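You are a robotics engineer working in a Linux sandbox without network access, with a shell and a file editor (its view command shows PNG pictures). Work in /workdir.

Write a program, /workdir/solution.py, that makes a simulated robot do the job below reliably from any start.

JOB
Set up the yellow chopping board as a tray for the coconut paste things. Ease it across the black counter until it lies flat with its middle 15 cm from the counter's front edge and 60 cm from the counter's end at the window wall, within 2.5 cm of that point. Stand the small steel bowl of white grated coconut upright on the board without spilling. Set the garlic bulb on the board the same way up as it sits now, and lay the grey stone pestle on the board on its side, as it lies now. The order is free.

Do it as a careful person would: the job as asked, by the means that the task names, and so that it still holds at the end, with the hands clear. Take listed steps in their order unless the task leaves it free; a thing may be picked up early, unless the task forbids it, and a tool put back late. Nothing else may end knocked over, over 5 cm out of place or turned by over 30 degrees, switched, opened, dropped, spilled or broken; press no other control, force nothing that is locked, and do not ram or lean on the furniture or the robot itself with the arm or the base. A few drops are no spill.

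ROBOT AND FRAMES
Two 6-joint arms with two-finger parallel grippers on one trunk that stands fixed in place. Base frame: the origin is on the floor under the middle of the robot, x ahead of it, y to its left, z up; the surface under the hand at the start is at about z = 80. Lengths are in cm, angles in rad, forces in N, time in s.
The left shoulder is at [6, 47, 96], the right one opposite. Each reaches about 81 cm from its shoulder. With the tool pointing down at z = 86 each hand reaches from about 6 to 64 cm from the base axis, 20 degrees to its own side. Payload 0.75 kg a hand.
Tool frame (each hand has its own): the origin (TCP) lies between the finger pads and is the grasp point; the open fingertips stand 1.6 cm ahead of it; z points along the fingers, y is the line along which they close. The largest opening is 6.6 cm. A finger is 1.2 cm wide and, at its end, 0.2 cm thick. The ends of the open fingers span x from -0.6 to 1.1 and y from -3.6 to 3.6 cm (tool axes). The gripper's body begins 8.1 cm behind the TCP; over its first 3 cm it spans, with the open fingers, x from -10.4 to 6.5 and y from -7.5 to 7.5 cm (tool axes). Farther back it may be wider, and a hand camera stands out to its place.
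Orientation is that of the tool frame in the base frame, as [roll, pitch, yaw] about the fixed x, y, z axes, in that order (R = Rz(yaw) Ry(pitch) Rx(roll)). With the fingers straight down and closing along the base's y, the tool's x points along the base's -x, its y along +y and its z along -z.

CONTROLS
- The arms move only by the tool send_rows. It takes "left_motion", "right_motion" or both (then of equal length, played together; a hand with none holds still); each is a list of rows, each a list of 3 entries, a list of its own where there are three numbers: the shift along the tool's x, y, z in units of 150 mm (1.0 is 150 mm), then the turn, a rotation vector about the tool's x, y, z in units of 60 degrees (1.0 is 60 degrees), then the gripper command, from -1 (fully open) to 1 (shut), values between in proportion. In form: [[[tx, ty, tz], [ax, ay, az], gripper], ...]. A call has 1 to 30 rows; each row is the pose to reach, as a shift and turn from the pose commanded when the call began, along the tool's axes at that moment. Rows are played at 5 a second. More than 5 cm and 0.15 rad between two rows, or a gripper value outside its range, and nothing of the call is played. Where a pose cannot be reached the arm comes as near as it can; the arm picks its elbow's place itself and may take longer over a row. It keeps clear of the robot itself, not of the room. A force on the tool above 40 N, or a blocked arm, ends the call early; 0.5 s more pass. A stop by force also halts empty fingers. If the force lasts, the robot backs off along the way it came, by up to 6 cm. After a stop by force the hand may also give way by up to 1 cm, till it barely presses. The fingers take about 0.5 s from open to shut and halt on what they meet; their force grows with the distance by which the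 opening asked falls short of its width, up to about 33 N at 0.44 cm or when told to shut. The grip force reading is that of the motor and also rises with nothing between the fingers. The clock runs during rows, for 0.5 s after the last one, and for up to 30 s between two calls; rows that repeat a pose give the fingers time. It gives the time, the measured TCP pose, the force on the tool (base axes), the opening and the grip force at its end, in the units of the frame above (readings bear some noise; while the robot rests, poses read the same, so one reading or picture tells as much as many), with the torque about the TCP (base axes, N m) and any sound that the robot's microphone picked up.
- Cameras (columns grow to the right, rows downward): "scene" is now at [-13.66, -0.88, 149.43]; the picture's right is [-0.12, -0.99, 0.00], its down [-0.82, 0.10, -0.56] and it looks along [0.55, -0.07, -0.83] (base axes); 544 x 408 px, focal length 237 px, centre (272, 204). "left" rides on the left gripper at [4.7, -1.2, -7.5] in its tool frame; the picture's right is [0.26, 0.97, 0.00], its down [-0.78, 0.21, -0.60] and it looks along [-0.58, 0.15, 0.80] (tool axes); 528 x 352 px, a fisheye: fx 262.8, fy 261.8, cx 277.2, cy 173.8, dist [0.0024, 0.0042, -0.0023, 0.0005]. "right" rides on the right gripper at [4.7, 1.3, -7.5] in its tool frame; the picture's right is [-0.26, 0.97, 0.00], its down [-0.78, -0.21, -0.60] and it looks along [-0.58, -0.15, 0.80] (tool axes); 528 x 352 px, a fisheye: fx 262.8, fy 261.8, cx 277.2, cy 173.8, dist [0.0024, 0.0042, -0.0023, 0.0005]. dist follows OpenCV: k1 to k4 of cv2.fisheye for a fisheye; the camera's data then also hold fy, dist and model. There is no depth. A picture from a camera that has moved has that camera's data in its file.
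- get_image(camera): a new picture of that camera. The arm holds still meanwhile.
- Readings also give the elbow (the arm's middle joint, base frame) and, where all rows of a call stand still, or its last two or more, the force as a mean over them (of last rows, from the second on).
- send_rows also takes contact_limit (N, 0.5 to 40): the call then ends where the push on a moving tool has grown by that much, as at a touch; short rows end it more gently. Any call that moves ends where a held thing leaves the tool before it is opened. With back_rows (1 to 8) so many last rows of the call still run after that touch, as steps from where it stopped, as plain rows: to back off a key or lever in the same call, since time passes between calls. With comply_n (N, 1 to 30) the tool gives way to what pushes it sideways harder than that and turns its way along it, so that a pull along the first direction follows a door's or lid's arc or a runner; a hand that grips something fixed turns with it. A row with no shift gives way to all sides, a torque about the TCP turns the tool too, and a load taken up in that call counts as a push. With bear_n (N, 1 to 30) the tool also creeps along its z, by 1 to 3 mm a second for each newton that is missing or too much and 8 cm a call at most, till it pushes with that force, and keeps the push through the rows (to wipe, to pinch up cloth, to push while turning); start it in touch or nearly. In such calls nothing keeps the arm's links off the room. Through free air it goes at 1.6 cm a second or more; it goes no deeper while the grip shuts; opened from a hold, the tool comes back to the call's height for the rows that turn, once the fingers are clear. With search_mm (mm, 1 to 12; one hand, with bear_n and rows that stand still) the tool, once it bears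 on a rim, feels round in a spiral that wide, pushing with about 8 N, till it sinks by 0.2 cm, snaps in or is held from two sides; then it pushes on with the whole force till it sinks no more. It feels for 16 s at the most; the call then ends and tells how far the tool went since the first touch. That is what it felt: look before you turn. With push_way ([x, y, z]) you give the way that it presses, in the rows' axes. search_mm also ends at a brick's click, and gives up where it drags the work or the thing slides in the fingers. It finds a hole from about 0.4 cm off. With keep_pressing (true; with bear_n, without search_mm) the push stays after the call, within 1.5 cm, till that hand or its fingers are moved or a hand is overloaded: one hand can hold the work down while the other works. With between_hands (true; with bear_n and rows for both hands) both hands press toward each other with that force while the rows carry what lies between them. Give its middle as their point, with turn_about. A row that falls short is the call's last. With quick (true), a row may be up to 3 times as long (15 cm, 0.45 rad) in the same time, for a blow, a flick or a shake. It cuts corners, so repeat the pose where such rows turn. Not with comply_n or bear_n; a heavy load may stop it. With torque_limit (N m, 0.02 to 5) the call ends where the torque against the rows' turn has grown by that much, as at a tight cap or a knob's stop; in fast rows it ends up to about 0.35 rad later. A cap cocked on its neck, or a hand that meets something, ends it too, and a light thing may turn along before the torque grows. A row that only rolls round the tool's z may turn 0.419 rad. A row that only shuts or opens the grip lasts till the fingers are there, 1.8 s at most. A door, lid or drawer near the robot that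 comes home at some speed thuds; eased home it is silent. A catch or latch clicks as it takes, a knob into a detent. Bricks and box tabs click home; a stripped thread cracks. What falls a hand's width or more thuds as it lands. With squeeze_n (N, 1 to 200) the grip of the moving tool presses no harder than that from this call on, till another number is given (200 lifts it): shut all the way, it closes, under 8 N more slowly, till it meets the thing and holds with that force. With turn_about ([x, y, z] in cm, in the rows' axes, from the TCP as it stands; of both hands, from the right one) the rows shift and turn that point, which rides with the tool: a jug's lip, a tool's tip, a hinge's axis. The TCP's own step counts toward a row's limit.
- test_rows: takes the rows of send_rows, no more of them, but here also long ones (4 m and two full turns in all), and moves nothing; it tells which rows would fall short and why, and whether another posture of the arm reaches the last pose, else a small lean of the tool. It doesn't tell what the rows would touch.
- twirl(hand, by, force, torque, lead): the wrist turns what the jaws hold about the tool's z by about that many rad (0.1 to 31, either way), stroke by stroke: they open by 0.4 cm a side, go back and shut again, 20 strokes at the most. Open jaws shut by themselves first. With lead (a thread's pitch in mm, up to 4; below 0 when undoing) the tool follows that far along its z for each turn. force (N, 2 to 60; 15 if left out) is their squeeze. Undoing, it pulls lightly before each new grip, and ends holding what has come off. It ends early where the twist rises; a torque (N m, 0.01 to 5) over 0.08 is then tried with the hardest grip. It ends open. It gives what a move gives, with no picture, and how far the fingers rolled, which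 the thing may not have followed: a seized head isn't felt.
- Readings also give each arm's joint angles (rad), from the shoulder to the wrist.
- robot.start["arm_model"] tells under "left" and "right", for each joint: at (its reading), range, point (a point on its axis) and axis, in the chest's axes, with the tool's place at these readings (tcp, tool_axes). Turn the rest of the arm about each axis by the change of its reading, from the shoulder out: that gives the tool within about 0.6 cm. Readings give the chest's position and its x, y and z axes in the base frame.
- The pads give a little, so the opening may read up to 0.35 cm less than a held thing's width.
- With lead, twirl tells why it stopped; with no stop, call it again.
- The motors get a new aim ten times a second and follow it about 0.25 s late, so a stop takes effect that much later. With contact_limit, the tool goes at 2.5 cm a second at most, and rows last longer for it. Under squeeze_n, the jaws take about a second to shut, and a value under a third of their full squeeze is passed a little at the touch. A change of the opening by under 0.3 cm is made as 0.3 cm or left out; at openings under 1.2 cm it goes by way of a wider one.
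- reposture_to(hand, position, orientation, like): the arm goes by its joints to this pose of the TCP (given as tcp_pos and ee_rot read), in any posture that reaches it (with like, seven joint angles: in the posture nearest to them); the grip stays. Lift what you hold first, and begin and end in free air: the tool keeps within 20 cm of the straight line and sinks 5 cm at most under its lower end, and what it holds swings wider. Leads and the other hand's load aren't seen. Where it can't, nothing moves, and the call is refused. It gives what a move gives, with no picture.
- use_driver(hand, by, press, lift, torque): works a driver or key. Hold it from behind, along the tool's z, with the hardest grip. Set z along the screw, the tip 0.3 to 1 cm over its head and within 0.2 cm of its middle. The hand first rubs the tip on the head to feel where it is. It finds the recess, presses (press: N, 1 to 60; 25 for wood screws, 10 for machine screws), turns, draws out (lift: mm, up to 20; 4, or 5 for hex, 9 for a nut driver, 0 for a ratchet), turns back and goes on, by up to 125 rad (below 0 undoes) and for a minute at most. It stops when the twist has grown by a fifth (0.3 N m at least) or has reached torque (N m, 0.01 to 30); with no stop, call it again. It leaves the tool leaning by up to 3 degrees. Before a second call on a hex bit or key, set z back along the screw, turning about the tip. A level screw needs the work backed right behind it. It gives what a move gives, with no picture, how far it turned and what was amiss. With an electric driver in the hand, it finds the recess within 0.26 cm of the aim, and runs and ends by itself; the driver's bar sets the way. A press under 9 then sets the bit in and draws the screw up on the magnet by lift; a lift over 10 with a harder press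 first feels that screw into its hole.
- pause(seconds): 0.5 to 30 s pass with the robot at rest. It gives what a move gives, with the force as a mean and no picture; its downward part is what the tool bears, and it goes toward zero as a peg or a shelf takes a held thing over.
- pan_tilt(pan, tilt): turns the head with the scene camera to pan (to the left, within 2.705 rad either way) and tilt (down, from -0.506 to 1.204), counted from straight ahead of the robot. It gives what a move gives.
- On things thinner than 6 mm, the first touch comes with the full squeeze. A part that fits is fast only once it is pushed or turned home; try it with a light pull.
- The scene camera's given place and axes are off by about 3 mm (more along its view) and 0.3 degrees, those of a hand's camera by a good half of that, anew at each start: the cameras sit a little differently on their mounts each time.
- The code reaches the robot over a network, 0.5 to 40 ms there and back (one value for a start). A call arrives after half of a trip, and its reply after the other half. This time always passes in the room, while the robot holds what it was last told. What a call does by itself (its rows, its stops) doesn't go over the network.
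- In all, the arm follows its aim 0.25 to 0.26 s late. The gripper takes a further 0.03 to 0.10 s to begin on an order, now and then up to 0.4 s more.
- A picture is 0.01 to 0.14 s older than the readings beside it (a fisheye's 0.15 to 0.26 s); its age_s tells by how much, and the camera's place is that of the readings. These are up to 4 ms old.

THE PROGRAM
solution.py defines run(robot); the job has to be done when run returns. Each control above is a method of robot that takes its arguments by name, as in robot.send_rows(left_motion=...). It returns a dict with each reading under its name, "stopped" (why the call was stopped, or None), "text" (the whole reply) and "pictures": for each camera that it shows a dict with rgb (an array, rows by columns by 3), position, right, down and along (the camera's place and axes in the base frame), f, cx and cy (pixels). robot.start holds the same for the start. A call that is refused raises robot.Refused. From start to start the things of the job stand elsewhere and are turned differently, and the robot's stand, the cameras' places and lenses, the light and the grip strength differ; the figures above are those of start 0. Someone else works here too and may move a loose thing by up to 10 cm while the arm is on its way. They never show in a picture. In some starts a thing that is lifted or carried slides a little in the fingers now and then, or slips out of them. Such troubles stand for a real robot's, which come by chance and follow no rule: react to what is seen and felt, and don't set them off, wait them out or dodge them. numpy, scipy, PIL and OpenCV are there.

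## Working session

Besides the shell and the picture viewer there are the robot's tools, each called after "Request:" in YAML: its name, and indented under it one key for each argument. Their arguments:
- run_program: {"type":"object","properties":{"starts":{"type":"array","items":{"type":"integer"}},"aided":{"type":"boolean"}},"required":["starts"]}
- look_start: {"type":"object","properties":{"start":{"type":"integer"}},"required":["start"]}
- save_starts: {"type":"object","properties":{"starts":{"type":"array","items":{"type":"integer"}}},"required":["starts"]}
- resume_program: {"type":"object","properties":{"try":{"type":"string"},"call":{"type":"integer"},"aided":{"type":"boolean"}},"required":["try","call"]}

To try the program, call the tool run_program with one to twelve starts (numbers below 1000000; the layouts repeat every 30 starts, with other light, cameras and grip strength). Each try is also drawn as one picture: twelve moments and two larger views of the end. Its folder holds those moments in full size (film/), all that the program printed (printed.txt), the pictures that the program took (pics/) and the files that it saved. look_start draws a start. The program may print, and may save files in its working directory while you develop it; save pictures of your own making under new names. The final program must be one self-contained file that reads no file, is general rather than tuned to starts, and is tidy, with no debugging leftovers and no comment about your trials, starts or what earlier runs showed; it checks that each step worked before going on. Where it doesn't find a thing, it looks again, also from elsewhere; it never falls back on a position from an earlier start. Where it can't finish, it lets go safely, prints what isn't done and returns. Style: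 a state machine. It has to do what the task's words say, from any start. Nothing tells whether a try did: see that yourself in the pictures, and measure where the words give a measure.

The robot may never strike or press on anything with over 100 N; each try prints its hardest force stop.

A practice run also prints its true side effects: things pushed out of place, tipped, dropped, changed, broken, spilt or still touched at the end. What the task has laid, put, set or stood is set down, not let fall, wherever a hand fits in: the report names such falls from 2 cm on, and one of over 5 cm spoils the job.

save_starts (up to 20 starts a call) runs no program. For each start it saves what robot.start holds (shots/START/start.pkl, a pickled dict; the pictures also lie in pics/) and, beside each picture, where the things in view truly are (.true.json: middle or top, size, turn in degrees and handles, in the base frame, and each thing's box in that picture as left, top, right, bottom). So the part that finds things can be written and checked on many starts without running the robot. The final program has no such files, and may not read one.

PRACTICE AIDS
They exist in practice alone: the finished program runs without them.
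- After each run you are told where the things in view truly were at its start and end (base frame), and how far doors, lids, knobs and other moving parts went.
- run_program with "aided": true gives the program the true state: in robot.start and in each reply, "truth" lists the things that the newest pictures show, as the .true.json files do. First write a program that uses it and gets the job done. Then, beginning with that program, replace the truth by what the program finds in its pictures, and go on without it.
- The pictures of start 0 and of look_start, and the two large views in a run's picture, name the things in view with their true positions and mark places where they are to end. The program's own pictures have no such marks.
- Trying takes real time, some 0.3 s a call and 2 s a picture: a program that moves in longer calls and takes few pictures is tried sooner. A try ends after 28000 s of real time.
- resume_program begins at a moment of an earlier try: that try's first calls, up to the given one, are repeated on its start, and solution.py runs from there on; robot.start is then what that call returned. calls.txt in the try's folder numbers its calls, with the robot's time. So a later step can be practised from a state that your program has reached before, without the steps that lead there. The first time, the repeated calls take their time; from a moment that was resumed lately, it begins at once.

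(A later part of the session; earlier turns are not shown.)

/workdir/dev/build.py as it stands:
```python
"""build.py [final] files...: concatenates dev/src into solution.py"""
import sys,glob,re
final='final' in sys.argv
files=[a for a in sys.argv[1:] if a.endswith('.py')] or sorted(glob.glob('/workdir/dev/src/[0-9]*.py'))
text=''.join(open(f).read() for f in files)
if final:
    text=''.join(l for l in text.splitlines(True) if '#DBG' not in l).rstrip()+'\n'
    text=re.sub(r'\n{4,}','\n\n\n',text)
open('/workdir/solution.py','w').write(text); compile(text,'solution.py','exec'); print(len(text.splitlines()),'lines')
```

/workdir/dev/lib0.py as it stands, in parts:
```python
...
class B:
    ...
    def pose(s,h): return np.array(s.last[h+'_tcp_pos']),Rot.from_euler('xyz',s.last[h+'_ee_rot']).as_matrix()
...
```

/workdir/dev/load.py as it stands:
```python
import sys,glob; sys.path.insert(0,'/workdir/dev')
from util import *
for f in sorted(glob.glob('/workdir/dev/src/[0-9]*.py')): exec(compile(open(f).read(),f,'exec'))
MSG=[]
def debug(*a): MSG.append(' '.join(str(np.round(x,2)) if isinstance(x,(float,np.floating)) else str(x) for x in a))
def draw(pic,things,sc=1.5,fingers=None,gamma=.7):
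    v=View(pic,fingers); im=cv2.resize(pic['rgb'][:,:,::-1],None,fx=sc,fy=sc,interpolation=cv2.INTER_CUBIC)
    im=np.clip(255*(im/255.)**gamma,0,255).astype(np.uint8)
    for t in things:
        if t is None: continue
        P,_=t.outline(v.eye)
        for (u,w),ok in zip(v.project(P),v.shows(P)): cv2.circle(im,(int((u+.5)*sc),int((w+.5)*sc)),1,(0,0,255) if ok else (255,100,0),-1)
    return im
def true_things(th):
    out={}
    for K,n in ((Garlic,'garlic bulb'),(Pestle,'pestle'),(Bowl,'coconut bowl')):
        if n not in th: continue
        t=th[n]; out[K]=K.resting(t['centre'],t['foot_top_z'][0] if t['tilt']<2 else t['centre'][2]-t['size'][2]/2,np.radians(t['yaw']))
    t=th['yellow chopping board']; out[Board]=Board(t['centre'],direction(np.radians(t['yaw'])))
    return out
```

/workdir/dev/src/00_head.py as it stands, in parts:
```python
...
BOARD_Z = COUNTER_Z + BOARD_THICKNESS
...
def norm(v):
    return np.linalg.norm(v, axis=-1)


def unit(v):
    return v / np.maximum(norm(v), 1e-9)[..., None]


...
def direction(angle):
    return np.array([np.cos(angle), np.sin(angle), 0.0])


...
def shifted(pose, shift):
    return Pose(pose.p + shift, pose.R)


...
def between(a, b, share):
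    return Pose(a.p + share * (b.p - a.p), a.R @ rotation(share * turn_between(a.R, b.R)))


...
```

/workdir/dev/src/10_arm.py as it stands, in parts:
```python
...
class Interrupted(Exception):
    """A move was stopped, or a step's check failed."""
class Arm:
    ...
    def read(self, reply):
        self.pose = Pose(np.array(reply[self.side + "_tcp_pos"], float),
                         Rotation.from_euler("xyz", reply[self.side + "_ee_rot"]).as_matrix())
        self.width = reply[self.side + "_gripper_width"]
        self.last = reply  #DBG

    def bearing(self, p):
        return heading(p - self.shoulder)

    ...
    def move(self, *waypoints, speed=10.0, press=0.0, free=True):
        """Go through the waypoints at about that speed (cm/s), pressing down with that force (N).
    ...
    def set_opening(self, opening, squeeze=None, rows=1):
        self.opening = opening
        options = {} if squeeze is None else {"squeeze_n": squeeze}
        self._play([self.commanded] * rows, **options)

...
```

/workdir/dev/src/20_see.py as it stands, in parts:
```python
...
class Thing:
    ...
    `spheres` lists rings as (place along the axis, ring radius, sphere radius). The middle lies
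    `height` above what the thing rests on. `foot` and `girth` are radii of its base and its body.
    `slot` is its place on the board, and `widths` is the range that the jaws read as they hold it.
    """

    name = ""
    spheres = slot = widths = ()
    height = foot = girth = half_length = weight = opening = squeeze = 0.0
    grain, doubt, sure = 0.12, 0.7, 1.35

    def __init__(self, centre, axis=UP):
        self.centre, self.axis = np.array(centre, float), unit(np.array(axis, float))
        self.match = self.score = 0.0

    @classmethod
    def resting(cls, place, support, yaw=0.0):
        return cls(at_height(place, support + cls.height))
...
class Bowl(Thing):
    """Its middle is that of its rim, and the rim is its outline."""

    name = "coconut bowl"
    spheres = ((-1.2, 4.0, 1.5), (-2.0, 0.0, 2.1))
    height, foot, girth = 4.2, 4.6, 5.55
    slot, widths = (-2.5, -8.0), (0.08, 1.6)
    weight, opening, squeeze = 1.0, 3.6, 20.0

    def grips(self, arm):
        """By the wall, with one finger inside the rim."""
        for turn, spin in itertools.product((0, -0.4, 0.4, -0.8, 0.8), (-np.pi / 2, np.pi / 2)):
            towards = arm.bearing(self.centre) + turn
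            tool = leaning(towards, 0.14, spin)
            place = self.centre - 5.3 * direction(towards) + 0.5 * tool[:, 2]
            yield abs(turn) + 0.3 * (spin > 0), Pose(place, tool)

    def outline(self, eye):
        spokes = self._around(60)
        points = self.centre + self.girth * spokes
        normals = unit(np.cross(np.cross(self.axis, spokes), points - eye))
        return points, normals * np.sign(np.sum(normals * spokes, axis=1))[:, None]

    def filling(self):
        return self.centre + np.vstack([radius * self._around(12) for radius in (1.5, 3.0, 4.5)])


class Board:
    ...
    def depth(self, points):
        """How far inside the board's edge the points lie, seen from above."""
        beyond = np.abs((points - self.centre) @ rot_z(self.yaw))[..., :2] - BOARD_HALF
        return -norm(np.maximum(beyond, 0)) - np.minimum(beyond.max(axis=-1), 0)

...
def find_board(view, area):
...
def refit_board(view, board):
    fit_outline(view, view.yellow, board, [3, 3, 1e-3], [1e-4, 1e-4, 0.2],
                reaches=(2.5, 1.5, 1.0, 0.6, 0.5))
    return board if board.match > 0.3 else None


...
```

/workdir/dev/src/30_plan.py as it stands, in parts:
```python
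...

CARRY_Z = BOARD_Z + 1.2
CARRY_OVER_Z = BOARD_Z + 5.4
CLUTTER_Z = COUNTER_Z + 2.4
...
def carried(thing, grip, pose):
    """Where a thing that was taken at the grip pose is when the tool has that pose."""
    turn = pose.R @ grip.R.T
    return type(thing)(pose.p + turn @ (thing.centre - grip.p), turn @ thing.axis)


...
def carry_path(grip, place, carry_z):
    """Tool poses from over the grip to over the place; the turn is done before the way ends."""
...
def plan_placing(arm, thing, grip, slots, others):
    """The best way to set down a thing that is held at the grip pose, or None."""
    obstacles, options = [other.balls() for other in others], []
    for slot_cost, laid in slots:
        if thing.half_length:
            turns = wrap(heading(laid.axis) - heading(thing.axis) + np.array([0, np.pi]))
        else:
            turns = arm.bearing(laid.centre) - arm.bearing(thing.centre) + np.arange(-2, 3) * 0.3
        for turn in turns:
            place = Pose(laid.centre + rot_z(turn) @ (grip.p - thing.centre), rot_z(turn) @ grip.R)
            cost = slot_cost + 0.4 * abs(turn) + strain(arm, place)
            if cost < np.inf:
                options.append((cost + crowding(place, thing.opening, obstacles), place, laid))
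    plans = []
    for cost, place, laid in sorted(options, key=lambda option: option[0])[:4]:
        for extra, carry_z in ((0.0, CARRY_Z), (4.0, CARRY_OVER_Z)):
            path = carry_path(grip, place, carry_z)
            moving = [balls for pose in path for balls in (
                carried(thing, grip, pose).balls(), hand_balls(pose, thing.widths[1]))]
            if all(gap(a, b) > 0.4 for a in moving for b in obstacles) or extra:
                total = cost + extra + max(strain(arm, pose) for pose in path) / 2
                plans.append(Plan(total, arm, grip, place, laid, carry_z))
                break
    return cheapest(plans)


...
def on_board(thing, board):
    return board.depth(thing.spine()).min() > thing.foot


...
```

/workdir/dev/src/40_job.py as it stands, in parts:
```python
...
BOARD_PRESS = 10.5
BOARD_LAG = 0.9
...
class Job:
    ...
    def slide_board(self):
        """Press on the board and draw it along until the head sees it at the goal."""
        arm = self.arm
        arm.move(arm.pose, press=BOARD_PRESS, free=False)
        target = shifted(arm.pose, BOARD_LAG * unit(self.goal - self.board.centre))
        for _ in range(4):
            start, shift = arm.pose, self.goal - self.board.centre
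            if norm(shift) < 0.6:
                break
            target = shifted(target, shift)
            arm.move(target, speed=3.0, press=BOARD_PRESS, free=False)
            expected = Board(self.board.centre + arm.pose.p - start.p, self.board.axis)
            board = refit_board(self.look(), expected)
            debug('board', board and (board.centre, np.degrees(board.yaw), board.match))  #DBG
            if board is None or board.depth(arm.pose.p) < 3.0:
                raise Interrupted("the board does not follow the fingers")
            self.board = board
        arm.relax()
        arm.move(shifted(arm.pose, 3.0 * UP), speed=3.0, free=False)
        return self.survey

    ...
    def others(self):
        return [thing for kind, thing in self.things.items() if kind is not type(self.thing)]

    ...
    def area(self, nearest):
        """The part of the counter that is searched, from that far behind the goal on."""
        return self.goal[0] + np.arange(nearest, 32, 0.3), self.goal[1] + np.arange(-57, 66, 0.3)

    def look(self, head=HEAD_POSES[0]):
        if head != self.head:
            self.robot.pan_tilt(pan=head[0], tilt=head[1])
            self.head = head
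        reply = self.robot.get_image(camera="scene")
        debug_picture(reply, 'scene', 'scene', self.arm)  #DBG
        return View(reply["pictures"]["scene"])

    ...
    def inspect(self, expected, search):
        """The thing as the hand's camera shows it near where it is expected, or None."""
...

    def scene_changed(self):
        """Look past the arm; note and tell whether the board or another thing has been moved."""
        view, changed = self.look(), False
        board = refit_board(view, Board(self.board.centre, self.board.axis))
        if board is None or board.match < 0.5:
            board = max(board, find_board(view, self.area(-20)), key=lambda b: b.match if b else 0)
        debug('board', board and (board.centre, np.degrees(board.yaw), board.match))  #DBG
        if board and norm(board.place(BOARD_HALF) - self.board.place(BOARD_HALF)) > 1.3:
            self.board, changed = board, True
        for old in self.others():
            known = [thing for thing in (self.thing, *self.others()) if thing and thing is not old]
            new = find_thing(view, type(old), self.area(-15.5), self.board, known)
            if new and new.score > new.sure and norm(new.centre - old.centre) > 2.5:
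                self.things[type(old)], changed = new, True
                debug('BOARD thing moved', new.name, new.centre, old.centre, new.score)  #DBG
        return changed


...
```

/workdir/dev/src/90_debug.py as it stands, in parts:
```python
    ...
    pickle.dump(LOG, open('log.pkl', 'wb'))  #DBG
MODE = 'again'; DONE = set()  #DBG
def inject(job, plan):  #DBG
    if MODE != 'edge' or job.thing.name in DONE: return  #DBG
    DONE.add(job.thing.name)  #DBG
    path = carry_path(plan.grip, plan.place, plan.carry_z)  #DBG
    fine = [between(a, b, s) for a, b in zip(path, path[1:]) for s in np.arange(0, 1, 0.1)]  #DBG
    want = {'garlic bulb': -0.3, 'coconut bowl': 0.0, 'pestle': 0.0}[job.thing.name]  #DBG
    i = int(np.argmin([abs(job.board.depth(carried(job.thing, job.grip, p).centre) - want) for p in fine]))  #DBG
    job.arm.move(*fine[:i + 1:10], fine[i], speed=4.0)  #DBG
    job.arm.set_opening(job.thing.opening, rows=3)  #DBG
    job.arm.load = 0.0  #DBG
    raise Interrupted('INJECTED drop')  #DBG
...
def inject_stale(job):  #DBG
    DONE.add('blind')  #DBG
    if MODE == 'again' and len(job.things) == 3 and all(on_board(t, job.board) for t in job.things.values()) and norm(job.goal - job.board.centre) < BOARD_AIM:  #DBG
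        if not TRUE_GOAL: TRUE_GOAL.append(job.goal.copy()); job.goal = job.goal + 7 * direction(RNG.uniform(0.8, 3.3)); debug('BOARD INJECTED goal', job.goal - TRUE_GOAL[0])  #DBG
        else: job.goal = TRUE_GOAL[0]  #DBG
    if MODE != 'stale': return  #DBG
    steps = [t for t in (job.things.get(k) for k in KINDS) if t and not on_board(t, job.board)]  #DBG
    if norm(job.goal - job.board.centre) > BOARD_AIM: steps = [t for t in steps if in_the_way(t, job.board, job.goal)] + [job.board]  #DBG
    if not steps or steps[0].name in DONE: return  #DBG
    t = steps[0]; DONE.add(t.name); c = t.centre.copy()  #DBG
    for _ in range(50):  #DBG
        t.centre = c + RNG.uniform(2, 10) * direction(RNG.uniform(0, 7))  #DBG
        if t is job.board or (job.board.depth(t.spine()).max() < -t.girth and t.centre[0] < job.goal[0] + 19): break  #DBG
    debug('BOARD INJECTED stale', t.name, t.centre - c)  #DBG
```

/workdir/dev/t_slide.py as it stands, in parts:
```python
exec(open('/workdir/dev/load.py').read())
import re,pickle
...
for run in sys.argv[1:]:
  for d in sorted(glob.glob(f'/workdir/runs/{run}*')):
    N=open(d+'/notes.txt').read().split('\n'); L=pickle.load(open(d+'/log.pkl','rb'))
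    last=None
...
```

View /workdir/dev/a.png

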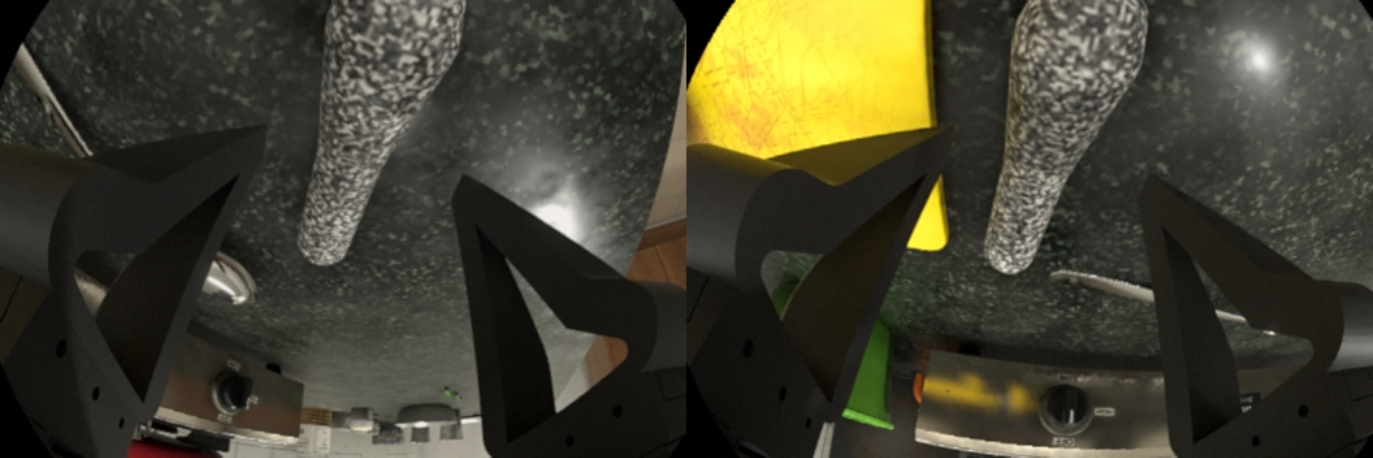

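```bash
cd /workdir/dev; python - <<'E'
def sub(path, a, b, n=1):
    s=open(path).read(); assert s.count(a)>=1,(path,a); open(path,'w').write(s.replace(a,b)) 
P='src/20_see.py'
sub(P,'return board if board.match > 0.3 else None','return board if board.match > 0.4 else None')
sub(P,'grain, doubt, sure = 0.12, 0.7, 1.35','clearance, grain, doubt, sure = 1.2, 0.12, 0.7, 1.35')
sub(P,'''    weight, opening, squeeze = 1.0, 3.6, 20.0
''','''    weight, opening, squeeze = 1.0, 3.6, 20.0
    clearance = 2.3
''')
P='src/30_plan.py'
sub(P,'CARRY_Z = BOARD_Z + 1.2\n','')
sub(P,'((0.0, CARRY_Z), (4.0, CARRY_OVER_Z))','((0.0, BOARD_Z + thing.clearance), (4.0, CARRY_OVER_Z))')
P='src/40_job.py'
sub(P,'''        arm = self.arm
        arm.move(arm.pose, press=BOARD_PRESS, free=False)
        target = shifted(arm.pose, BOARD_LAG * unit(self.goal - self.board.centre))
''','''        arm, way = self.arm, unit(self.goal - self.board.centre)
        # Drawing the hand in eases its push, so a laden or stubborn board then needs more.
        burden = sum(thing.weight for thing in self.others() if on_board(thing, self.board))
        burden += min(self.tries[Board] - 1, 2)
        press = BOARD_PRESS + 0.75 * (1 - way @ direction(arm.bearing(arm.pose.p))) * burden
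        arm.move(arm.pose, press=press, free=False)
        target = shifted(arm.pose, BOARD_LAG * way)
''')
sub(P,'arm.move(target, speed=3.0, press=BOARD_PRESS, free=False)','arm.move(target, speed=3.0, press=press, free=False)')
sub(P,'board = refit_board(self.look(), expected)','board = self.locate_board(self.look(), expected)')
sub(P,'if board is None or board.depth(arm.pose.p) < 3.0:','if board is None or norm(board.centre - expected.centre) > 2.5:')
sub(P,'''        board = refit_board(view, Board(self.board.centre, self.board.axis))
        if board is None or board.match < 0.5:
            board = max(board, find_board(view, self.area(-20)), key=lambda b: b.match if b else 0)
''','''        board = self.locate_board(view, Board(self.board.centre, self.board.axis))
''')
sub(P,'''    def scene_changed(self):''','''    def locate_board(self, view, expected):
        """The board near where it is expected, or else anywhere on the counter, or None."""
        board = refit_board(view, expected)
        if board is None or board.match < 0.5:
            board = max(board, find_board(view, self.area(-20)), key=lambda b: b.match if b else 0)
        return board

    def scene_changed(self):''')
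P='src/90_debug.py'
sub(P,"MODE = 'again'","MODE = 'bowl'")
sub(P,"if MODE == 'again' and len(job.things) == 3","if MODE in ('again', 'bowl') and len(job.things) == 3")
sub(P,"RNG.uniform(0.8, 3.3)","RNG.uniform(1.4, 2.6)")
sub(P,'''def inject(job, plan):  #DBG
''','''DROPS = [-9.0, -1.0, 4.0]  #DBG
def inject(job, plan):  #DBG
    if MODE == 'bowl' and job.thing.name == 'coconut bowl' and DROPS:  #DBG
        path = carry_path(plan.grip, plan.place, plan.carry_z); want = DROPS.pop(0)  #DBG
        fine = [between(a, b, s) for a, b in zip(path, path[1:]) for s in np.arange(0, 1, 0.1)]  #DBG
        i = int(np.argmin([abs(job.board.depth(carried(job.thing, job.grip, p).centre) - want) for p in fine]))  #DBG
        job.arm.move(*fine[:i + 1:10], fine[i], speed=4.0)  #DBG
        job.arm.set_opening(1.3, rows=3); job.arm.load = 0.0  #DBG
        job.inspect(carried(job.thing, job.grip, job.arm.pose), 2.0)  #DBG
        raise Interrupted('INJECTED drop')  #DBG
''')
E
python build.py
```

```text
1189 lines
```

Request:
run_program:
  starts: [68,69,70,73]
  aided: true

```text
start 68: the program ran to its end; ended at 249 s after 165 calls; force stops 1, the hardest at 40 N; side effects: none; picture: runs/016_start68/film.png
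truly, at the start (base frame, cm): yellow chopping board middle [32.7, 2.7, 80.4], turned 0.0 degrees; counter front strip top [38.0, 40.0, 80.0], turned -90.0 degrees; coconut bowl middle [33.3, -30.5, 82.1], turned 83.0 degrees; garlic bulb middle [54.9, 11.2, 82.1], turned 163.0 degrees; pestle middle [37.9, 34.7, 81.9], turned 44.0 degrees; right burner knob middle [65.7, 20.6, 86.8], turned to 0.0 degrees (shut 0.0, open 180.0); serving spoon middle [55.2, 30.0, 81.1], turned 86.0 degrees; green plastic basin middle [71.7, -7.5, 85.6], turned -90.0 degrees; trivet middle [36.2, -49.0, 80.9], turned -90.0 degrees; potato middle [73.9, -4.5, 82.5], turned -70.0 degrees
truly, at the end (base frame, cm): yellow chopping board middle [39.3, -4.7, 80.4], turned 0.0 degrees; counter front strip top [38.0, 40.0, 80.0], turned -90.0 degrees; coconut bowl middle [36.0, -14.0, 83.0], turned 118.0 degrees; garlic bulb middle [45.8, -4.5, 83.0], turned 162.0 degrees; pestle middle [39.2, 5.0, 82.8], turned 0.0 degrees; trivet middle [36.2, -49.0, 80.9], turned -90.0 degrees; blender plug middle [55.0, -63.8, 96.0], turned 180.0 degrees; serving spoon middle [55.2, 30.0, 81.1], turned 86.0 degrees; blender speed dial middle [65.7, -46.0, 88.5], turned to 0.0 degrees (shut 0.0, open 120.0); left burner knob middle [65.7, 55.0, 86.8], turned to 0.0 degrees (shut 0.0, open 180.0); blender cord middle [64.6, -58.7, 82.4]; small steel bowl middle [72.1, 43.4, 93.3], turned -90.0 degrees; grocery cupboard drawer middle [54.3, -40.0, 67.8], slid to 0.0 (shut 0.0, open 59.5); wooden spatula middle [72.4, 53.9, 99.5], turned 39.0 degrees; blender jug middle [75.0, -48.5, 105.3], turned -90.0 degrees
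truly, parts that move: right burner knob turns from 0 (shut) to 180 (open) degrees: 0 at the start, 0 to 0 on the way, 0 at the end; left burner knob turns from 0 (shut) to 180 (open) degrees: 0 at the start, 0 to 0 on the way, 0 at the end; blender speed dial turns from 0 (shut) to 120 (open) degrees: 0 at the start, 0 to 0 on the way, 0 at the end; grocery cupboard drawer slides from 0 (shut) to 595 (open) mm: 0 at the start, 0 to 0 on the way, 0 at the end
carry: INJECTED drop
carry: INJECTED drop
carry: INJECTED drop
slide_board: stopped in row 8 (right hand): the force on the tool passed its limit at 40 N (the readings are from after the stop); the commanded pose is now the measured one
The tray is set.

start 69: the program ran to its end; ended at 275 s after 183 calls; force stops 1, the hardest at 40 N; side effects: coconut bowl was let fall 2 cm into its place; picture: runs/016_start69/film.png
truly, at the start (base frame, cm): yellow chopping board middle [33.0, -9.4, 80.4], turned 0.0 degrees; counter front strip top [38.0, 35.0, 80.0], turned -90.0 degrees; coconut bowl middle [38.5, -36.6, 82.1], turned 113.0 degrees; garlic bulb middle [47.8, 4.1, 82.1], turned 81.0 degrees; pestle middle [42.0, 22.7, 81.9], turned 152.0 degrees; serving spoon middle [54.8, 25.0, 81.1], turned 86.0 degrees; right burner knob middle [65.7, 15.6, 86.8], turned to 0.0 degrees (shut 0.0, open 180.0)
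truly, at the end (base frame, cm): yellow chopping board middle [40.0, -9.5, 80.4], turned -2.0 degrees; counter front strip top [38.0, 35.0, 80.0], turned -90.0 degrees; coconut bowl middle [37.2, -18.9, 83.0], turned 142.0 degrees; garlic bulb middle [45.0, -8.1, 83.0], turned 86.0 degrees; pestle middle [39.5, -0.2, 82.8], turned 168.0 degrees; trivet middle [35.8, -54.0, 80.9], turned -90.0 degrees; serving spoon middle [54.8, 25.0, 81.1], turned 86.0 degrees; blender speed dial middle [65.7, -51.0, 88.5], turned to 0.0 degrees (shut 0.0, open 120.0); left burner knob middle [65.7, 50.0, 86.8], turned to 0.0 degrees (shut 0.0, open 180.0); grocery cupboard drawer middle [54.3, -45.0, 67.8], slid to 0.0 (shut 0.0, open 59.5); wooden spatula middle [72.4, 48.9, 99.5], turned 39.0 degrees; blender cord middle [64.6, -63.7, 82.4]; small steel bowl middle [72.1, 38.4, 93.3], turned -90.0 degrees; blender jug middle [75.0, -53.5, 105.3], turned -90.0 degrees
truly, parts that move: right burner knob turns from 0 (shut) to 180 (open) degrees: 0 at the start, 0 to 0 on the way, 0 at the end; left burner knob turns from 0 (shut) to 180 (open) degrees: 0 at the start, 0 to 0 on the way, 0 at the end; blender speed dial turns from 0 (shut) to 120 (open) degrees: 0 at the start, 0 to 0 on the way, 0 at the end; grocery cupboard drawer slides from 0 (shut) to 595 (open) mm: 0 at the start, 0 to 0 on the way, 0 at the end
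carry: INJECTED drop
carry: INJECTED drop
carry: INJECTED drop
slide_board: stopped in row 6 (right hand): the force on the tool passed its limit at 40 N (the readings are from after the stop); the commanded pose is now the measured one
The tray is set.

start 70: the program ran to its end; ended at 254 s after 168 calls; force stops 0; side effects: coconut bowl was let fall 2 cm into its place; picture: runs/016_start70/film.png
truly, at the start (base frame, cm): yellow chopping board middle [39.7, -1.6, 80.4], turned 0.0 degrees; counter front strip top [43.0, 40.0, 80.0], turned -90.0 degrees; coconut bowl middle [35.6, -28.8, 82.1], turned 166.0 degrees; garlic bulb middle [67.7, 10.0, 82.1], turned 61.0 degrees; pestle middle [40.3, 30.2, 81.9], turned -33.0 degrees; serving spoon middle [60.5, 30.0, 81.1], turned 86.0 degrees; right burner knob middle [70.7, 20.6, 86.8], turned to 0.0 degrees (shut 0.0, open 180.0); trivet middle [41.5, -49.0, 80.9], turned -90.0 degrees
truly, at the end (base frame, cm): yellow chopping board middle [44.7, -5.1, 80.4], turned -4.0 degrees; counter front strip top [43.0, 40.0, 80.0], turned -90.0 degrees; coconut bowl middle [40.6, -14.1, 83.0], turned 178.0 degrees; garlic bulb middle [51.5, -5.1, 83.0], turned 51.0 degrees; pestle middle [45.1, 3.8, 82.8], turned -17.0 degrees; trivet middle [41.5, -49.0, 80.9], turned -90.0 degrees; blender plug middle [60.0, -63.8, 96.0], turned 180.0 degrees; serving spoon middle [60.5, 30.0, 81.1], turned 86.0 degrees; blender speed dial middle [70.7, -46.0, 88.5], turned to 0.0 degrees (shut 0.0, open 120.0); left burner knob middle [70.7, 55.0, 86.8], turned to 0.0 degrees (shut 0.0, open 180.0); blender cord middle [69.6, -58.7, 82.4]; grocery cupboard drawer middle [59.3, -40.0, 67.8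], slid to 0.0 (shut 0.0, open 59.5)
truly, parts that move: right burner knob turns from 0 (shut) to 180 (open) degrees: 0 at the start, 0 to 0 on the way, 0 at the end; left burner knob turns from 0 (shut) to 180 (open) degrees: 0 at the start, 0 to 0 on the way, 0 at the end; grocery cupboard drawer slides from 0 (shut) to 595 (open) mm: 0 at the start, 0 to 0 on the way, 0 at the end; blender speed dial turns from 0 (shut) to 120 (open) degrees: 0 at the start, 0 to 0 on the way, 0 at the end
carry: INJECTED drop
carry: INJECTED drop
carry: INJECTED drop
The tray is set.

start 73: the program ran to its end; ended at 282 s after 193 calls; force stops 2, the hardest at 40 N; side effects: none; picture: runs/016_start73/film.png
truly, at the start (base frame, cm): yellow chopping board middle [39.3, 1.4, 80.4], turned 0.0 degrees; counter front strip top [38.0, 35.0, 80.0], turned -90.0 degrees; coconut bowl middle [55.9, -39.4, 82.1], turned 53.0 degrees; garlic bulb middle [58.9, 4.8, 82.1], turned -140.0 degrees; pestle middle [32.1, 27.4, 81.9], turned 118.0 degrees; trivet middle [38.0, -54.0, 80.9], turned -90.0 degrees; green plastic basin middle [73.5, -12.5, 85.6], turned -90.0 degrees; right burner knob middle [65.7, 15.6, 86.8], turned to 0.0 degrees (shut 0.0, open 180.0); potato middle [75.7, -9.5, 82.5], turned -70.0 degrees; blender speed dial middle [65.7, -51.0, 88.5], turned to 0.0 degrees (shut 0.0, open 120.0); serving spoon middle [57.0, 25.0, 81.1], turned 86.0 degrees
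truly, at the end (base frame, cm): yellow chopping board middle [39.2, -10.1, 80.4], turned 2.0 degrees; counter front strip top [38.0, 35.0, 80.0], turned -90.0 degrees; coconut bowl middle [37.4, -16.6, 83.0], turned 108.0 degrees; garlic bulb middle [43.5, -7.5, 83.0], turned -157.0 degrees; pestle middle [39.4, 1.0, 82.8], turned 173.0 degrees; trivet middle [38.0, -54.0, 80.9], turned -90.0 degrees; blender plug middle [55.0, -68.8, 96.0], turned 180.0 degrees; blender speed dial middle [65.7, -51.0, 88.5], turned to 0.0 degrees (shut 0.0, open 120.0); serving spoon middle [57.0, 25.0, 81.1], turned 86.0 degrees; left burner knob middle [65.7, 50.0, 86.8], turned to 0.0 degrees (shut 0.0, open 180.0); grocery cupboard drawer middle [54.3, -45.0, 67.8], slid to 0.0 (shut 0.0, open 59.5); wooden spatula middle [72.4, 48.9, 99.5], turned 39.0 degrees; blender cord middle [64.6, -63.7, 82.4]; small steel bowl middle [72.1, 38.4, 93.3], turned -90.0 degrees; blender jug middle [75.0, -53.5, 105.3], turned -90.0 degrees
truly, parts that move: right burner knob turns from 0 (shut) to 180 (open) degrees: 0 at the start, 0 to 0 on the way, 0 at the end; blender speed dial turns from 0 (shut) to 120 (open) degrees: 0 at the start, 0 to 0 on the way, 0 at the end; grocery cupboard drawer slides from 0 (shut) to 595 (open) mm: 0 at the start, 0 to 0 on the way, 0 at the end; left burner knob turns from 0 (shut) to 180 (open) degrees: 0 at the start, 0 to 0 on the way, 0 at the end; right vessel cupboard door turns from 0 (shut) to 108 (open) degrees: 0 at the start, 0 to 0 on the way, 0 at the end
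carry: INJECTED drop
carry: INJECTED drop
carry: INJECTED drop
slide_board: stopped in row 5 (left hand): the force on the tool passed its limit at 40 N (the readings are from after the stop); the commanded pose is now the measured one
slide_board: stopped in row 7 (right hand): the force on the tool passed its limit at 40 N (the readings are from after the stop); the commanded pose is now the measured one
The tray is set.
```

```bash
cd /workdir/dev; python summ.py 016; python t_slide.py 016;  for s in 68 69 73; do grep -B5 -A2 "^STOPPED" ../runs/016_start$s/notes.txt | cut -c1-200; done
```

```text
016_start68 GSCCCPSS Fmax34 minm g0.90 b0.49 p0.81 | board [-0.7 0.3] y0 g[6.5 0.2]t0/2 b[-3.3 -9.3]t0/15 p[-0.1 9.7]t0/2
     TROUBLE carry INJECTED drop
     TROUBLE carry INJECTED drop
     TROUBLE carry INJECTED drop
     BOARD INJECTED goal [-2.96  6.35  0.  ]
     STOPPED stopped in row 8 (right hand): the force on the tool passed its limit  [39.26 -4.72 82.75] 0.0 239.4
     TEXT ['stops so far: 1, the hardest at 40 N']
     TROUBLE slide_board stopped in row 8 (right hand): the force on the tool passed its limit at 40 N (the readings are from after the stop); the commanded pose is now the me
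     TEXT ['stops so far: 1, the hardest at 40 N']
     TEXT ['stops so far: 1, the hardest at 40 N']
     TEXT ['stops so far: 1, the hardest at 40 N']
     TEXT ['stops so far: 1, the hardest at 40 N']
016_start69 GSCCCPSSS Fmax34 minm g0.66 b0.43 p0.78 | board [0. 0.5] y-2 g[4.9 1.6]t0/1 b[-2.5 -9.5]t0/12 p[-0.8 9.3]t0/1
     TROUBLE carry INJECTED drop
     TROUBLE carry INJECTED drop
     TROUBLE carry INJECTED drop
     BOARD INJECTED goal [0.2 7.  0. ]
     STOPPED stopped in row 6 (right hand): the force on the tool passed its limit  [38.89 -9.28 82.99] 0.0 243.5
     TEXT ['stops so far: 1, the hardest at 40 N']
     TROUBLE slide_board stopped in row 6 (right hand): the force on the tool passed its limit at 40 N (the readings are from after the stop); the commanded pose is now the me
     TEXT ['stops so far: 1, the hardest at 40 N']
     TEXT ['stops so far: 1, the hardest at 40 N']
     TEXT ['stops so far: 1, the hardest at 40 N']
     TEXT ['stops so far: 1, the hardest at 40 N']
     TEXT ['stops so far: 1, the hardest at 40 N']
     TEXT ['stops so far: 1, the hardest at 40 N']
     TEXT ['stops so far: 1, the hardest at 40 N']
     TEXT ['stops so far: 1, the hardest at 40 N']
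     TEXT ['stops so far: 1, the hardest at 40 N']
     TEXT ['stops so far: 1, the hardest at 40 N']
     TEXT ['stops so far: 1, the hardest at 40 N']
     TEXT ['stops so far: 1, the hardest at 40 N']
     TEXT ['stops so far: 1, the hardest at 40 N']
016_start70 SGCCCPSS Fmax37 minm g0.79 b0.81 p0.82 | board [-0.3 -0.1] y-4 g[6.8 0.5]t0/1 b[-3.5 -9.3]t0/14 p[-0.2 8.9]t0/1
     TROUBLE carry INJECTED drop
     TROUBLE carry INJECTED drop
     TROUBLE carry INJECTED drop
     BOARD INJECTED goal [-5.73  4.02  0.  ]
016_start73 SGCCCCPSS Fmax29 minm g0.73 b0.53 p0.80 | board [-0.8 -0.1] y2 g[4.4 2.4]t0/1 b[-2. -6.4]t0/14 p[0.6 11.1]t0/3
     TROUBLE carry INJECTED drop
     TROUBLE carry INJECTED drop
     TROUBLE carry INJECTED drop
     BOARD INJECTED goal [-2.59  6.5   0.  ]
     STOPPED stopped in row 5 (left hand): the force on the tool passed its limit a [36.32 -1.22 83.19] 0.0 244.8
     TEXT ['stops so far: 1, the hardest at 40 N']
     TROUBLE slide_board stopped in row 5 (left hand): the force on the tool passed its limit at 40 N (the readings are from after the stop); the commanded pose is now the mea
     TEXT ['stops so far: 1, the hardest at 40 N']
     TEXT ['stops so far: 1, the hardest at 40 N']
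     TEXT ['stops so far: 1, the hardest at 40 N']
     TEXT ['stops so far: 1, the hardest at 40 N']
     TEXT ['stops so far: 1, the hardest at 40 N']
     TEXT ['stops so far: 1, the hardest at 40 N']
     TEXT ['stops so far: 1, the hardest at 40 N']
     TEXT ['stops so far: 1, the hardest at 40 N']
     TEXT ['stops so far: 1, the hardest at 40 N']
     STOPPED stopped in row 7 (right hand): the force on the tool passed its limit  [39.31 -7.87 82.85] 0.0 272.1
     TEXT ['stops so far: 2, the hardest at 40 N']
     TROUBLE slide_board stopped in row 7 (right hand): the force on the tool passed its limit at 40 N (the readings are from after the stop); the commanded pose is now the me
     TEXT ['stops so far: 2, the hardest at 40 N']
     TEXT ['stops so far: 2, the hardest at 40 N']
     TEXT ['stops so far: 2, the hardest at 40 N']
     TEXT ['stops so far: 2, the hardest at 40 N']
016_start68 r out -0.35 load g   tool [ 7.  -7.8] slip [-0.  -0.3] dyaw 0 F [ 3.6 15.3  7.6] match 0.70
016_start68 r out  0.57 load gcp tool [-1.6  5.4] slip [-0.   0.1] dyaw 0 F [ -5.1 -24.2  23.8] match 0.52
016_start68 r out -0.67 load gcp tool [ 1.8 -6.4] slip [-0.1 -0.8] dyaw 1 F [ 3.8 18.9 17.3] match 0.58
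016_start69 r out  0.57 load g   tool [7.2 0. ] slip [ 0.  -0.1] dyaw -1 F [-14.1  -8.2  18.5] match 0.75
016_start69 r out  0.83 load gcp tool [0.8 6.4] slip [-0.2  0.1] dyaw 0 F [ -9.4 -22.7  22.8] match 0.52
016_start69 r out -0.85 load gcp tool [-0.6 -7.8] slip [ 0.1 -0.2] dyaw 0 F [ 7.6 18.5 20. ] match 0.57
016_start70 r out  0.06 load     tool [ 4.4 -3. ] slip [-0.2  0. ] dyaw 5 F [-18.8  -8.   17.6] match 0.69
016_start70 r out -0.29 load gcp tool [-4.8  2.3] slip [-0.1 -0.2] dyaw -14 F [17.   4.8 15.6] match 0.54
016_start70 r out  0.03 load gcp tool [ 4.4 -3. ] slip [-0.1  0.1] dyaw 4 F [-22.   -5.1  23.5] match 0.55
016_start73 r out -0.81 load     tool [  0.3 -11.9] slip [ 0.  -0.2] dyaw 2 F [ 6.5 14.5  8. ] match 0.66
016_start73 l out -0.99 load gcp tool [-3.1  7.4] slip [-0.1  0.1] dyaw 0 F [  9.7 -21.9  16.6] match 0.68
PIC 55 scene scene yell[39.3, -4.6, 80.4]y0t0 garl[45.8, -4.5, 83.0]y162t0 pest[39.2, 5.0, 82.8]y0t0 coco[36.0, -13.9, 83.0]y118t0
board (array([39.28, -4.31, 80.9 ]), np.float64(0.457620315584585), np.float64(0.5781235503968932))
move right [41.07 -6.06 82.74] err [-1.9   1.39 -0.03] bias [0.23 0.49 2.92] w 0.0 F [-20.3, -4.9, 27.3] 237.2
PIC 56 scene scene yell[39.3, -4.6, 80.4]y0t0 garl[45.8, -4.5, 83.0]y162t0 pest[39.2, 5.0, 82.8]y0t0 coco[36.0, -13.9, 83.0]y118t0
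board (array([39.3 , -4.31, 80.9 ]), np.float64(0.385657142533356), np.float64(0.5744332022941824))
STOPPED stopped in row 8 (right hand): the force on the tool passed its limit  [39.26 -4.72 82.75] 0.0 239.4
PIC 57 right stop yell[39.3, -4.7, 80.4]y0t0 garl[45.8, -4.5, 83.0]y162t0 pest[39.2, 5.0, 82.8]y0t0 coco[36.0, -14.0, 83.0]y118t0
TEXT ['stops so far: 1, the hardest at 40 N']
STATE slide_board
move right [39.32 -1.63 82.89] err [ 0.   -0.01 -0.02] bias [-0.33  1.02  1.46] w 0.0 F [7.6, 9.1, 18.2] 238.1
move right [ 39.6  -10.03  82.87] err [-0.91  0.63  0.03] bias [-0.33  1.02  1.46] w 0.0 F [7.6, 18.5, 20.0] 241.8
PIC 58 scene scene yell[38.9, -10.0, 80.4]y-5t0 garl[43.9, -8.9, 83.0]y83t0 pest[38.8, -0.7, 82.8]y165t0 coco[35.5, -19.3, 83.0]y139t0
board (array([38.18, -9.67, 80.9 ]), np.float64(-5.422192251003711), np.float64(0.5696695613269993))
STOPPED stopped in row 6 (right hand): the force on the tool passed its limit  [38.89 -9.28 82.99] 0.0 243.5
PIC 59 right stop yell[38.9, -10.0, 80.4]y-5t0 garl[43.9, -8.9, 83.0]y83t0 pest[38.8, -0.7, 82.8]y165t0 coco[35.5, -19.3, 83.0]y139t0
TEXT ['stops so far: 1, the hardest at 40 N']
STATE slide_board
move left [39.5  -8.4  83.17] err [-0.03  0.   -0.02] bias [ 0.47  3.07 -1.35] w 0.0 F [8.4, -13.6, 18.4] 239.3
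move left [36.92 -0.85 83.15] err [-0.56 -0.14 -0.02] bias [ 0.47  3.07 -1.35] w 0.0 F [9.7, -21.9, 16.6] 243.3
PIC 62 scene scene yell[36.6, -3.0, 80.4]y2t0 garl[40.9, -0.5, 82.9]y-157t0 pest[37.0, 8.1, 82.8]y172t0 coco[34.8, -9.5, 83.0]y108t0
board (array([36.26, -2.61, 80.9 ]), np.float64(1.6950046980571745), np.float64(0.6787523275724169))
STOPPED stopped in row 5 (left hand): the force on the tool passed its limit a [36.32 -1.22 83.19] 0.0 244.8
PIC 63 left stop yell[36.9, -2.9, 80.4]y2t0 garl[41.2, -0.4, 83.0]y-157t0 pest[37.2, 8.1, 82.8]y172t0 coco[35.0, -9.5, 83.0]y108t0
TEXT ['stops so far: 1, the hardest at 40 N']
--
move right [36.8  -0.58 82.69] err [ 0.01 -0.03 -0.03] bias [-1.91  2.68 -0.52] w 0.0 F [3.6, 7.0, 14.5] 266.3
TEXT ['stops so far: 1, the hardest at 40 N']
move right [40.29 -8.6  82.66] err [-1.14  0.71  0.1 ] bias [-1.91  2.68 -0.52] w 0.0 F [3.8, 20.1, 18.0] 270.2
PIC 66 scene scene yell[39.2, -10.1, 80.4]y2t0 garl[43.5, -7.5, 83.1]y-157t0 pest[39.4, 1.0, 82.8]y173t0 coco[37.4, -16.7, 83.0]y108t0
board (array([38.92, -9.67, 80.9 ]), np.float64(2.1589698329144364), np.float64(0.5728254099806628))
STOPPED stopped in row 7 (right hand): the force on the tool passed its limit  [39.31 -7.87 82.85] 0.0 272.1
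PIC 67 right stop yell[39.2, -10.1, 80.4]y2t0 garl[43.5, -7.5, 83.1]y-157t1 pest[39.4, 1.0, 82.8]y173t0 coco[37.4, -16.6, 83.0]y108t0
TEXT ['stops so far: 2, the hardest at 40 N']
```

```bash
cd /workdir/dev; cat > t_sink.py <<'E'
exec(open('/workdir/dev/load.py').read())
import re,pickle
name=sys.argv[1]; name={'b':'coconut bowl','g':'garlic bulb','p':'pestle'}[name]
rows=[]
for run in sys.argv[2:]:
  for d in sorted(glob.glob(f'/workdir/runs/{run}*')):
    L=pickle.load(open(d+'/log.pkl','rb'))
    seq=[e for e in L if e['tag']==name and e['truth'] and e['width']<{'coconut bowl':1.0,'garlic bulb':5,'pestle':4}[name] and e['width']>0.1]
    if len(seq)<3: continue
    a,b,c=seq[:3]
    loc=[(np.array(e['truth'][name]['centre'])-e['pose'][0])@e['pose'][1] for e in (a,b,c)]
    rows.append(f"{d.split('/')[-1][1:].replace('_start','/')} w {a['width']:.2f} {c['width']:.2f} z0 {loc[0][2]:.1f} lift {(loc[1]-loc[0])[2]:.1f} carry {(loc[2]-loc[1])[2]:.1f} tilt {a['truth'][name]['tilt']} {b['truth'][name]['tilt']} {c['truth'][name]['tilt']}")
for i in range(0,len(rows),2): print(' | '.join(f'{r:62s}' for r in rows[i:i+2]))
E
python t_sink.py b 010 011 012 014 015; echo; python t_sink.py g 010 011 012 014 015 016; echo;  python t_sink.py p 010 011 012 014 015 016
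```

```text
10/1 w 0.37 0.37 z0 2.5 lift 0.1 carry -0.0 tilt 1 1 1         | 10/10 w 0.22 0.22 z0 2.2 lift 0.1 carry 0.0 tilt 4 3 3        
10/17 w 0.23 0.23 z0 2.0 lift 0.1 carry 0.1 tilt 1 1 1         | 10/2 w 0.22 0.22 z0 2.3 lift 0.1 carry -0.0 tilt 1 1 1        
10/3 w 0.22 0.22 z0 2.2 lift -0.1 carry 0.0 tilt 2 2 2         | 11/13 w 0.36 0.36 z0 2.4 lift 0.1 carry 0.2 tilt 0 1 1        
11/16 w 0.23 0.23 z0 2.0 lift -0.0 carry 0.1 tilt 2 2 2        | 11/19 w 0.30 0.30 z0 2.5 lift 0.2 carry -0.1 tilt 0 1 1       
11/4 w 0.37 0.37 z0 2.0 lift 0.0 carry 0.1 tilt 1 1 2          | 11/5 w 0.23 0.21 z0 2.4 lift 0.0 carry 0.7 tilt 0 0 1         
11/7 w 0.34 0.34 z0 1.9 lift -0.0 carry 0.1 tilt 1 1 2         | 11/8 w 0.35 0.35 z0 2.4 lift 0.1 carry 0.1 tilt 2 1 2         
11/9 w 0.24 0.24 z0 2.7 lift 0.2 carry 0.1 tilt 0 2 2          | 12/30 w 0.33 0.33 z0 2.3 lift -0.0 carry 0.1 tilt 2 2 3       
12/31 w 0.28 0.28 z0 2.3 lift 0.0 carry -0.0 tilt 1 1 2        | 12/32 w 0.22 0.22 z0 2.6 lift 0.0 carry 0.0 tilt 0 1 0        
12/33 w 0.27 0.27 z0 1.8 lift -0.0 carry -0.1 tilt 4 4 4       | 12/36 w 0.24 0.24 z0 2.5 lift 0.0 carry 0.1 tilt 0 1 1        
12/41 w 0.22 0.22 z0 2.6 lift 0.2 carry -0.1 tilt 0 1 1        | 12/42 w 0.23 0.23 z0 2.1 lift -0.0 carry -0.0 tilt 3 3 3      
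12/44 w 0.34 0.24 z0 2.2 lift 0.3 carry 0.6 tilt 0 3 4         | 12/45 w 0.24 0.24 z0 2.6 lift 0.2 carry -0.1 tilt 0 2 2       
12/48 w 0.37 0.35 z0 2.7 lift 0.1 carry 0.1 tilt 0 0 1         | 14/66 w 0.28 0.30 z0 2.4 lift 0.0 carry 0.0 tilt 0 1 1        
14/71 w 0.24 0.22 z0 2.6 lift 0.1 carry 0.3 tilt 1 1 9         | 14/72 w 0.22 0.22 z0 2.2 lift -0.1 carry 0.1 tilt 2 2 3       
14/74 w 0.36 0.36 z0 2.8 lift 0.2 carry -0.0 tilt 0 2 2        | 14/75 w 0.22 0.22 z0 2.6 lift 0.2 carry 1.1 tilt 0 1 1        
15/67 w 0.34 0.27 z0 2.4 lift 0.0 carry 1.3 tilt 2 3 10        | 15/68 w 0.37 0.37 z0 2.3 lift -0.0 carry 0.1 tilt 1 1 1       
15/78 w 0.36 0.36 z0 2.2 lift 0.1 carry 0.1 tilt 0 1 1        

10/1 w 4.25 4.25 z0 -0.3 lift 0.0 carry 0.1 tilt 0 0 0         | 10/10 w 4.25 4.14 z0 0.0 lift 0.0 carry -0.3 tilt 0 0 3       
10/17 w 4.20 4.20 z0 -0.3 lift 0.0 carry 0.1 tilt 1 1 2        | 10/2 w 4.38 4.38 z0 -0.0 lift -0.0 carry 0.1 tilt 0 1 1       
10/3 w 4.33 4.33 z0 -0.0 lift 0.0 carry 0.0 tilt 0 0 0         | 11/13 w 4.22 4.22 z0 0.3 lift 0.0 carry -0.2 tilt 0 0 0       
11/16 w 4.07 4.07 z0 0.4 lift 0.1 carry -0.2 tilt 0 0 1        | 11/19 w 4.32 4.32 z0 1.0 lift -0.0 carry -0.2 tilt 0 0 2      
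11/4 w 4.25 4.25 z0 0.4 lift -0.0 carry -0.0 tilt 0 0 3        | 11/5 w 4.45 4.45 z0 0.5 lift 0.1 carry 0.1 tilt 0 0 0         
11/7 w 4.48 4.48 z0 0.0 lift 0.0 carry 0.1 tilt 0 0 0          | 11/8 w 4.38 4.38 z0 0.4 lift 0.0 carry 0.0 tilt 0 0 1         
11/9 w 4.39 4.39 z0 0.3 lift 0.1 carry -0.0 tilt 0 0 0         | 12/30 w 4.35 4.28 z0 -0.2 lift 0.1 carry -0.1 tilt 0 0 1      
12/31 w 4.20 4.17 z0 -0.7 lift -0.1 carry 0.0 tilt 0 0 2       | 12/32 w 4.40 4.40 z0 0.4 lift 0.1 carry -0.0 tilt 0 0 1       
12/33 w 4.32 4.32 z0 -0.2 lift -0.0 carry -0.0 tilt 0 0 2      | 12/36 w 4.28 4.28 z0 0.4 lift 0.0 carry -0.2 tilt 0 0 1       
12/41 w 4.54 4.54 z0 0.3 lift -0.0 carry -0.0 tilt 0 1 1       | 12/42 w 4.39 4.39 z0 0.0 lift 0.0 carry 0.0 tilt 0 0 0        
12/44 w 4.22 4.22 z0 0.5 lift 0.1 carry -0.3 tilt 2 2 1        | 12/45 w 4.32 4.32 z0 0.2 lift 0.0 carry 0.0 tilt 0 0 0        
12/48 w 4.38 4.38 z0 0.3 lift 0.1 carry -0.3 tilt 0 0 1        | 14/66 w 4.30 4.30 z0 0.4 lift 0.0 carry -0.0 tilt 0 0 0       
14/71 w 4.54 4.54 z0 0.2 lift 0.1 carry -0.0 tilt 0 1 1        | 14/72 w 4.32 4.32 z0 0.4 lift 0.0 carry 0.1 tilt 0 0 0        
14/74 w 4.20 4.12 z0 0.1 lift 0.0 carry -0.2 tilt 1 1 2        | 14/75 w 4.33 4.33 z0 0.4 lift 0.0 carry -0.0 tilt 1 1 1       
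15/67 w 4.49 4.45 z0 -0.0 lift -0.0 carry 0.2 tilt 0 1 4       | 15/68 w 4.37 4.37 z0 0.2 lift 0.1 carry -0.0 tilt 0 1 1       
15/78 w 4.35 4.35 z0 0.0 lift 0.1 carry -0.2 tilt 0 0 1        | 16/68 w 4.37 4.37 z0 0.4 lift 0.1 carry -0.0 tilt 0 0 1       
16/69 w 4.25 4.25 z0 -0.4 lift 0.0 carry 0.1 tilt 1 1 1        | 16/70 w 4.31 4.31 z0 0.4 lift -0.1 carry -0.1 tilt 1 1 1      
16/73 w 4.23 4.23 z0 0.4 lift 0.0 carry -0.1 tilt 1 0 0       

10/1 w 2.96 2.96 z0 -0.3 lift 0.0 carry 0.0 tilt 1 1 3         | 10/10 w 3.06 2.95 z0 -0.0 lift 0.3 carry -0.0 tilt 2 1 1      
10/17 w 3.17 3.17 z0 0.7 lift -0.0 carry 0.3 tilt 0 0 3        | 10/2 w 2.85 3.04 z0 0.4 lift -0.0 carry 0.8 tilt 0 0 162      
10/3 w 2.99 2.99 z0 0.9 lift -0.0 carry -0.1 tilt 0 1 2        | 11/13 w 3.12 3.12 z0 1.0 lift -0.1 carry 0.4 tilt 3 3 1       
11/16 w 2.92 2.92 z0 0.4 lift 0.0 carry -0.1 tilt 0 0 4        | 11/19 w 2.86 2.86 z0 0.6 lift -0.0 carry 0.1 tilt 1 1 1       
11/4 w 3.15 3.15 z0 0.9 lift -0.0 carry -0.0 tilt 1 1 4        | 11/5 w 3.09 3.09 z0 0.8 lift 0.0 carry -0.0 tilt 0 0 1        
11/7 w 3.05 3.05 z0 0.5 lift -0.0 carry -0.1 tilt 6 5 5        | 11/8 w 3.10 3.10 z0 0.4 lift -0.1 carry 0.0 tilt 0 0 0        
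11/9 w 3.14 3.14 z0 1.0 lift -0.0 carry 0.1 tilt 3 3 2         | 12/30 w 2.92 2.92 z0 -0.2 lift -0.0 carry 0.1 tilt 0 1 3      
12/31 w 2.98 2.98 z0 -0.3 lift -0.0 carry 0.1 tilt 1 1 4       | 12/32 w 3.03 3.00 z0 0.9 lift -0.0 carry -0.2 tilt 2 2 4      
12/33 w 3.05 3.05 z0 1.0 lift 0.0 carry -0.1 tilt 0 1 3        | 12/36 w 3.03 3.03 z0 -0.3 lift 0.0 carry 0.3 tilt 4 4 6       
12/41 w 2.99 2.99 z0 -0.0 lift -0.1 carry -0.0 tilt 0 1 7      | 12/42 w 2.89 2.81 z0 0.2 lift 0.1 carry -0.0 tilt 0 1 2       
12/44 w 2.92 2.92 z0 0.3 lift -0.0 carry 0.0 tilt 0 0 1        | 12/45 w 2.96 2.88 z0 0.9 lift 0.0 carry 0.2 tilt 2 2 2        
12/48 w 3.08 3.08 z0 1.1 lift -0.1 carry -0.5 tilt 2 2 5       | 14/66 w 2.58 2.58 z0 0.3 lift -0.1 carry 0.2 tilt 1 2 3       
14/71 w 2.95 2.95 z0 -0.1 lift -0.1 carry 0.1 tilt 1 1 6       | 14/72 w 2.92 2.92 z0 0.2 lift 0.0 carry -0.0 tilt 1 1 1       
14/74 w 2.88 2.88 z0 0.1 lift -0.1 carry 0.1 tilt 0 1 0        | 14/75 w 2.99 3.08 z0 0.5 lift 0.1 carry -0.0 tilt 1 0 0       
15/67 w 2.90 2.90 z0 0.3 lift -0.0 carry -0.3 tilt 0 1 2       | 15/68 w 2.98 2.98 z0 0.2 lift -0.0 carry 0.0 tilt 0 1 1       
15/78 w 3.00 2.98 z0 0.9 lift -0.0 carry -0.5 tilt 5 6 7       | 16/68 w 3.01 3.01 z0 0.3 lift -0.0 carry 0.1 tilt 0 1 1       
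16/69 w 2.77 2.77 z0 0.4 lift -0.1 carry 0.1 tilt 0 0 1        | 16/70 w 3.07 3.07 z0 -0.2 lift -0.0 carry -0.1 tilt 0 0 1     
16/73 w 3.09 3.09 z0 0.9 lift -0.0 carry 0.3 tilt 3 3 2       
```

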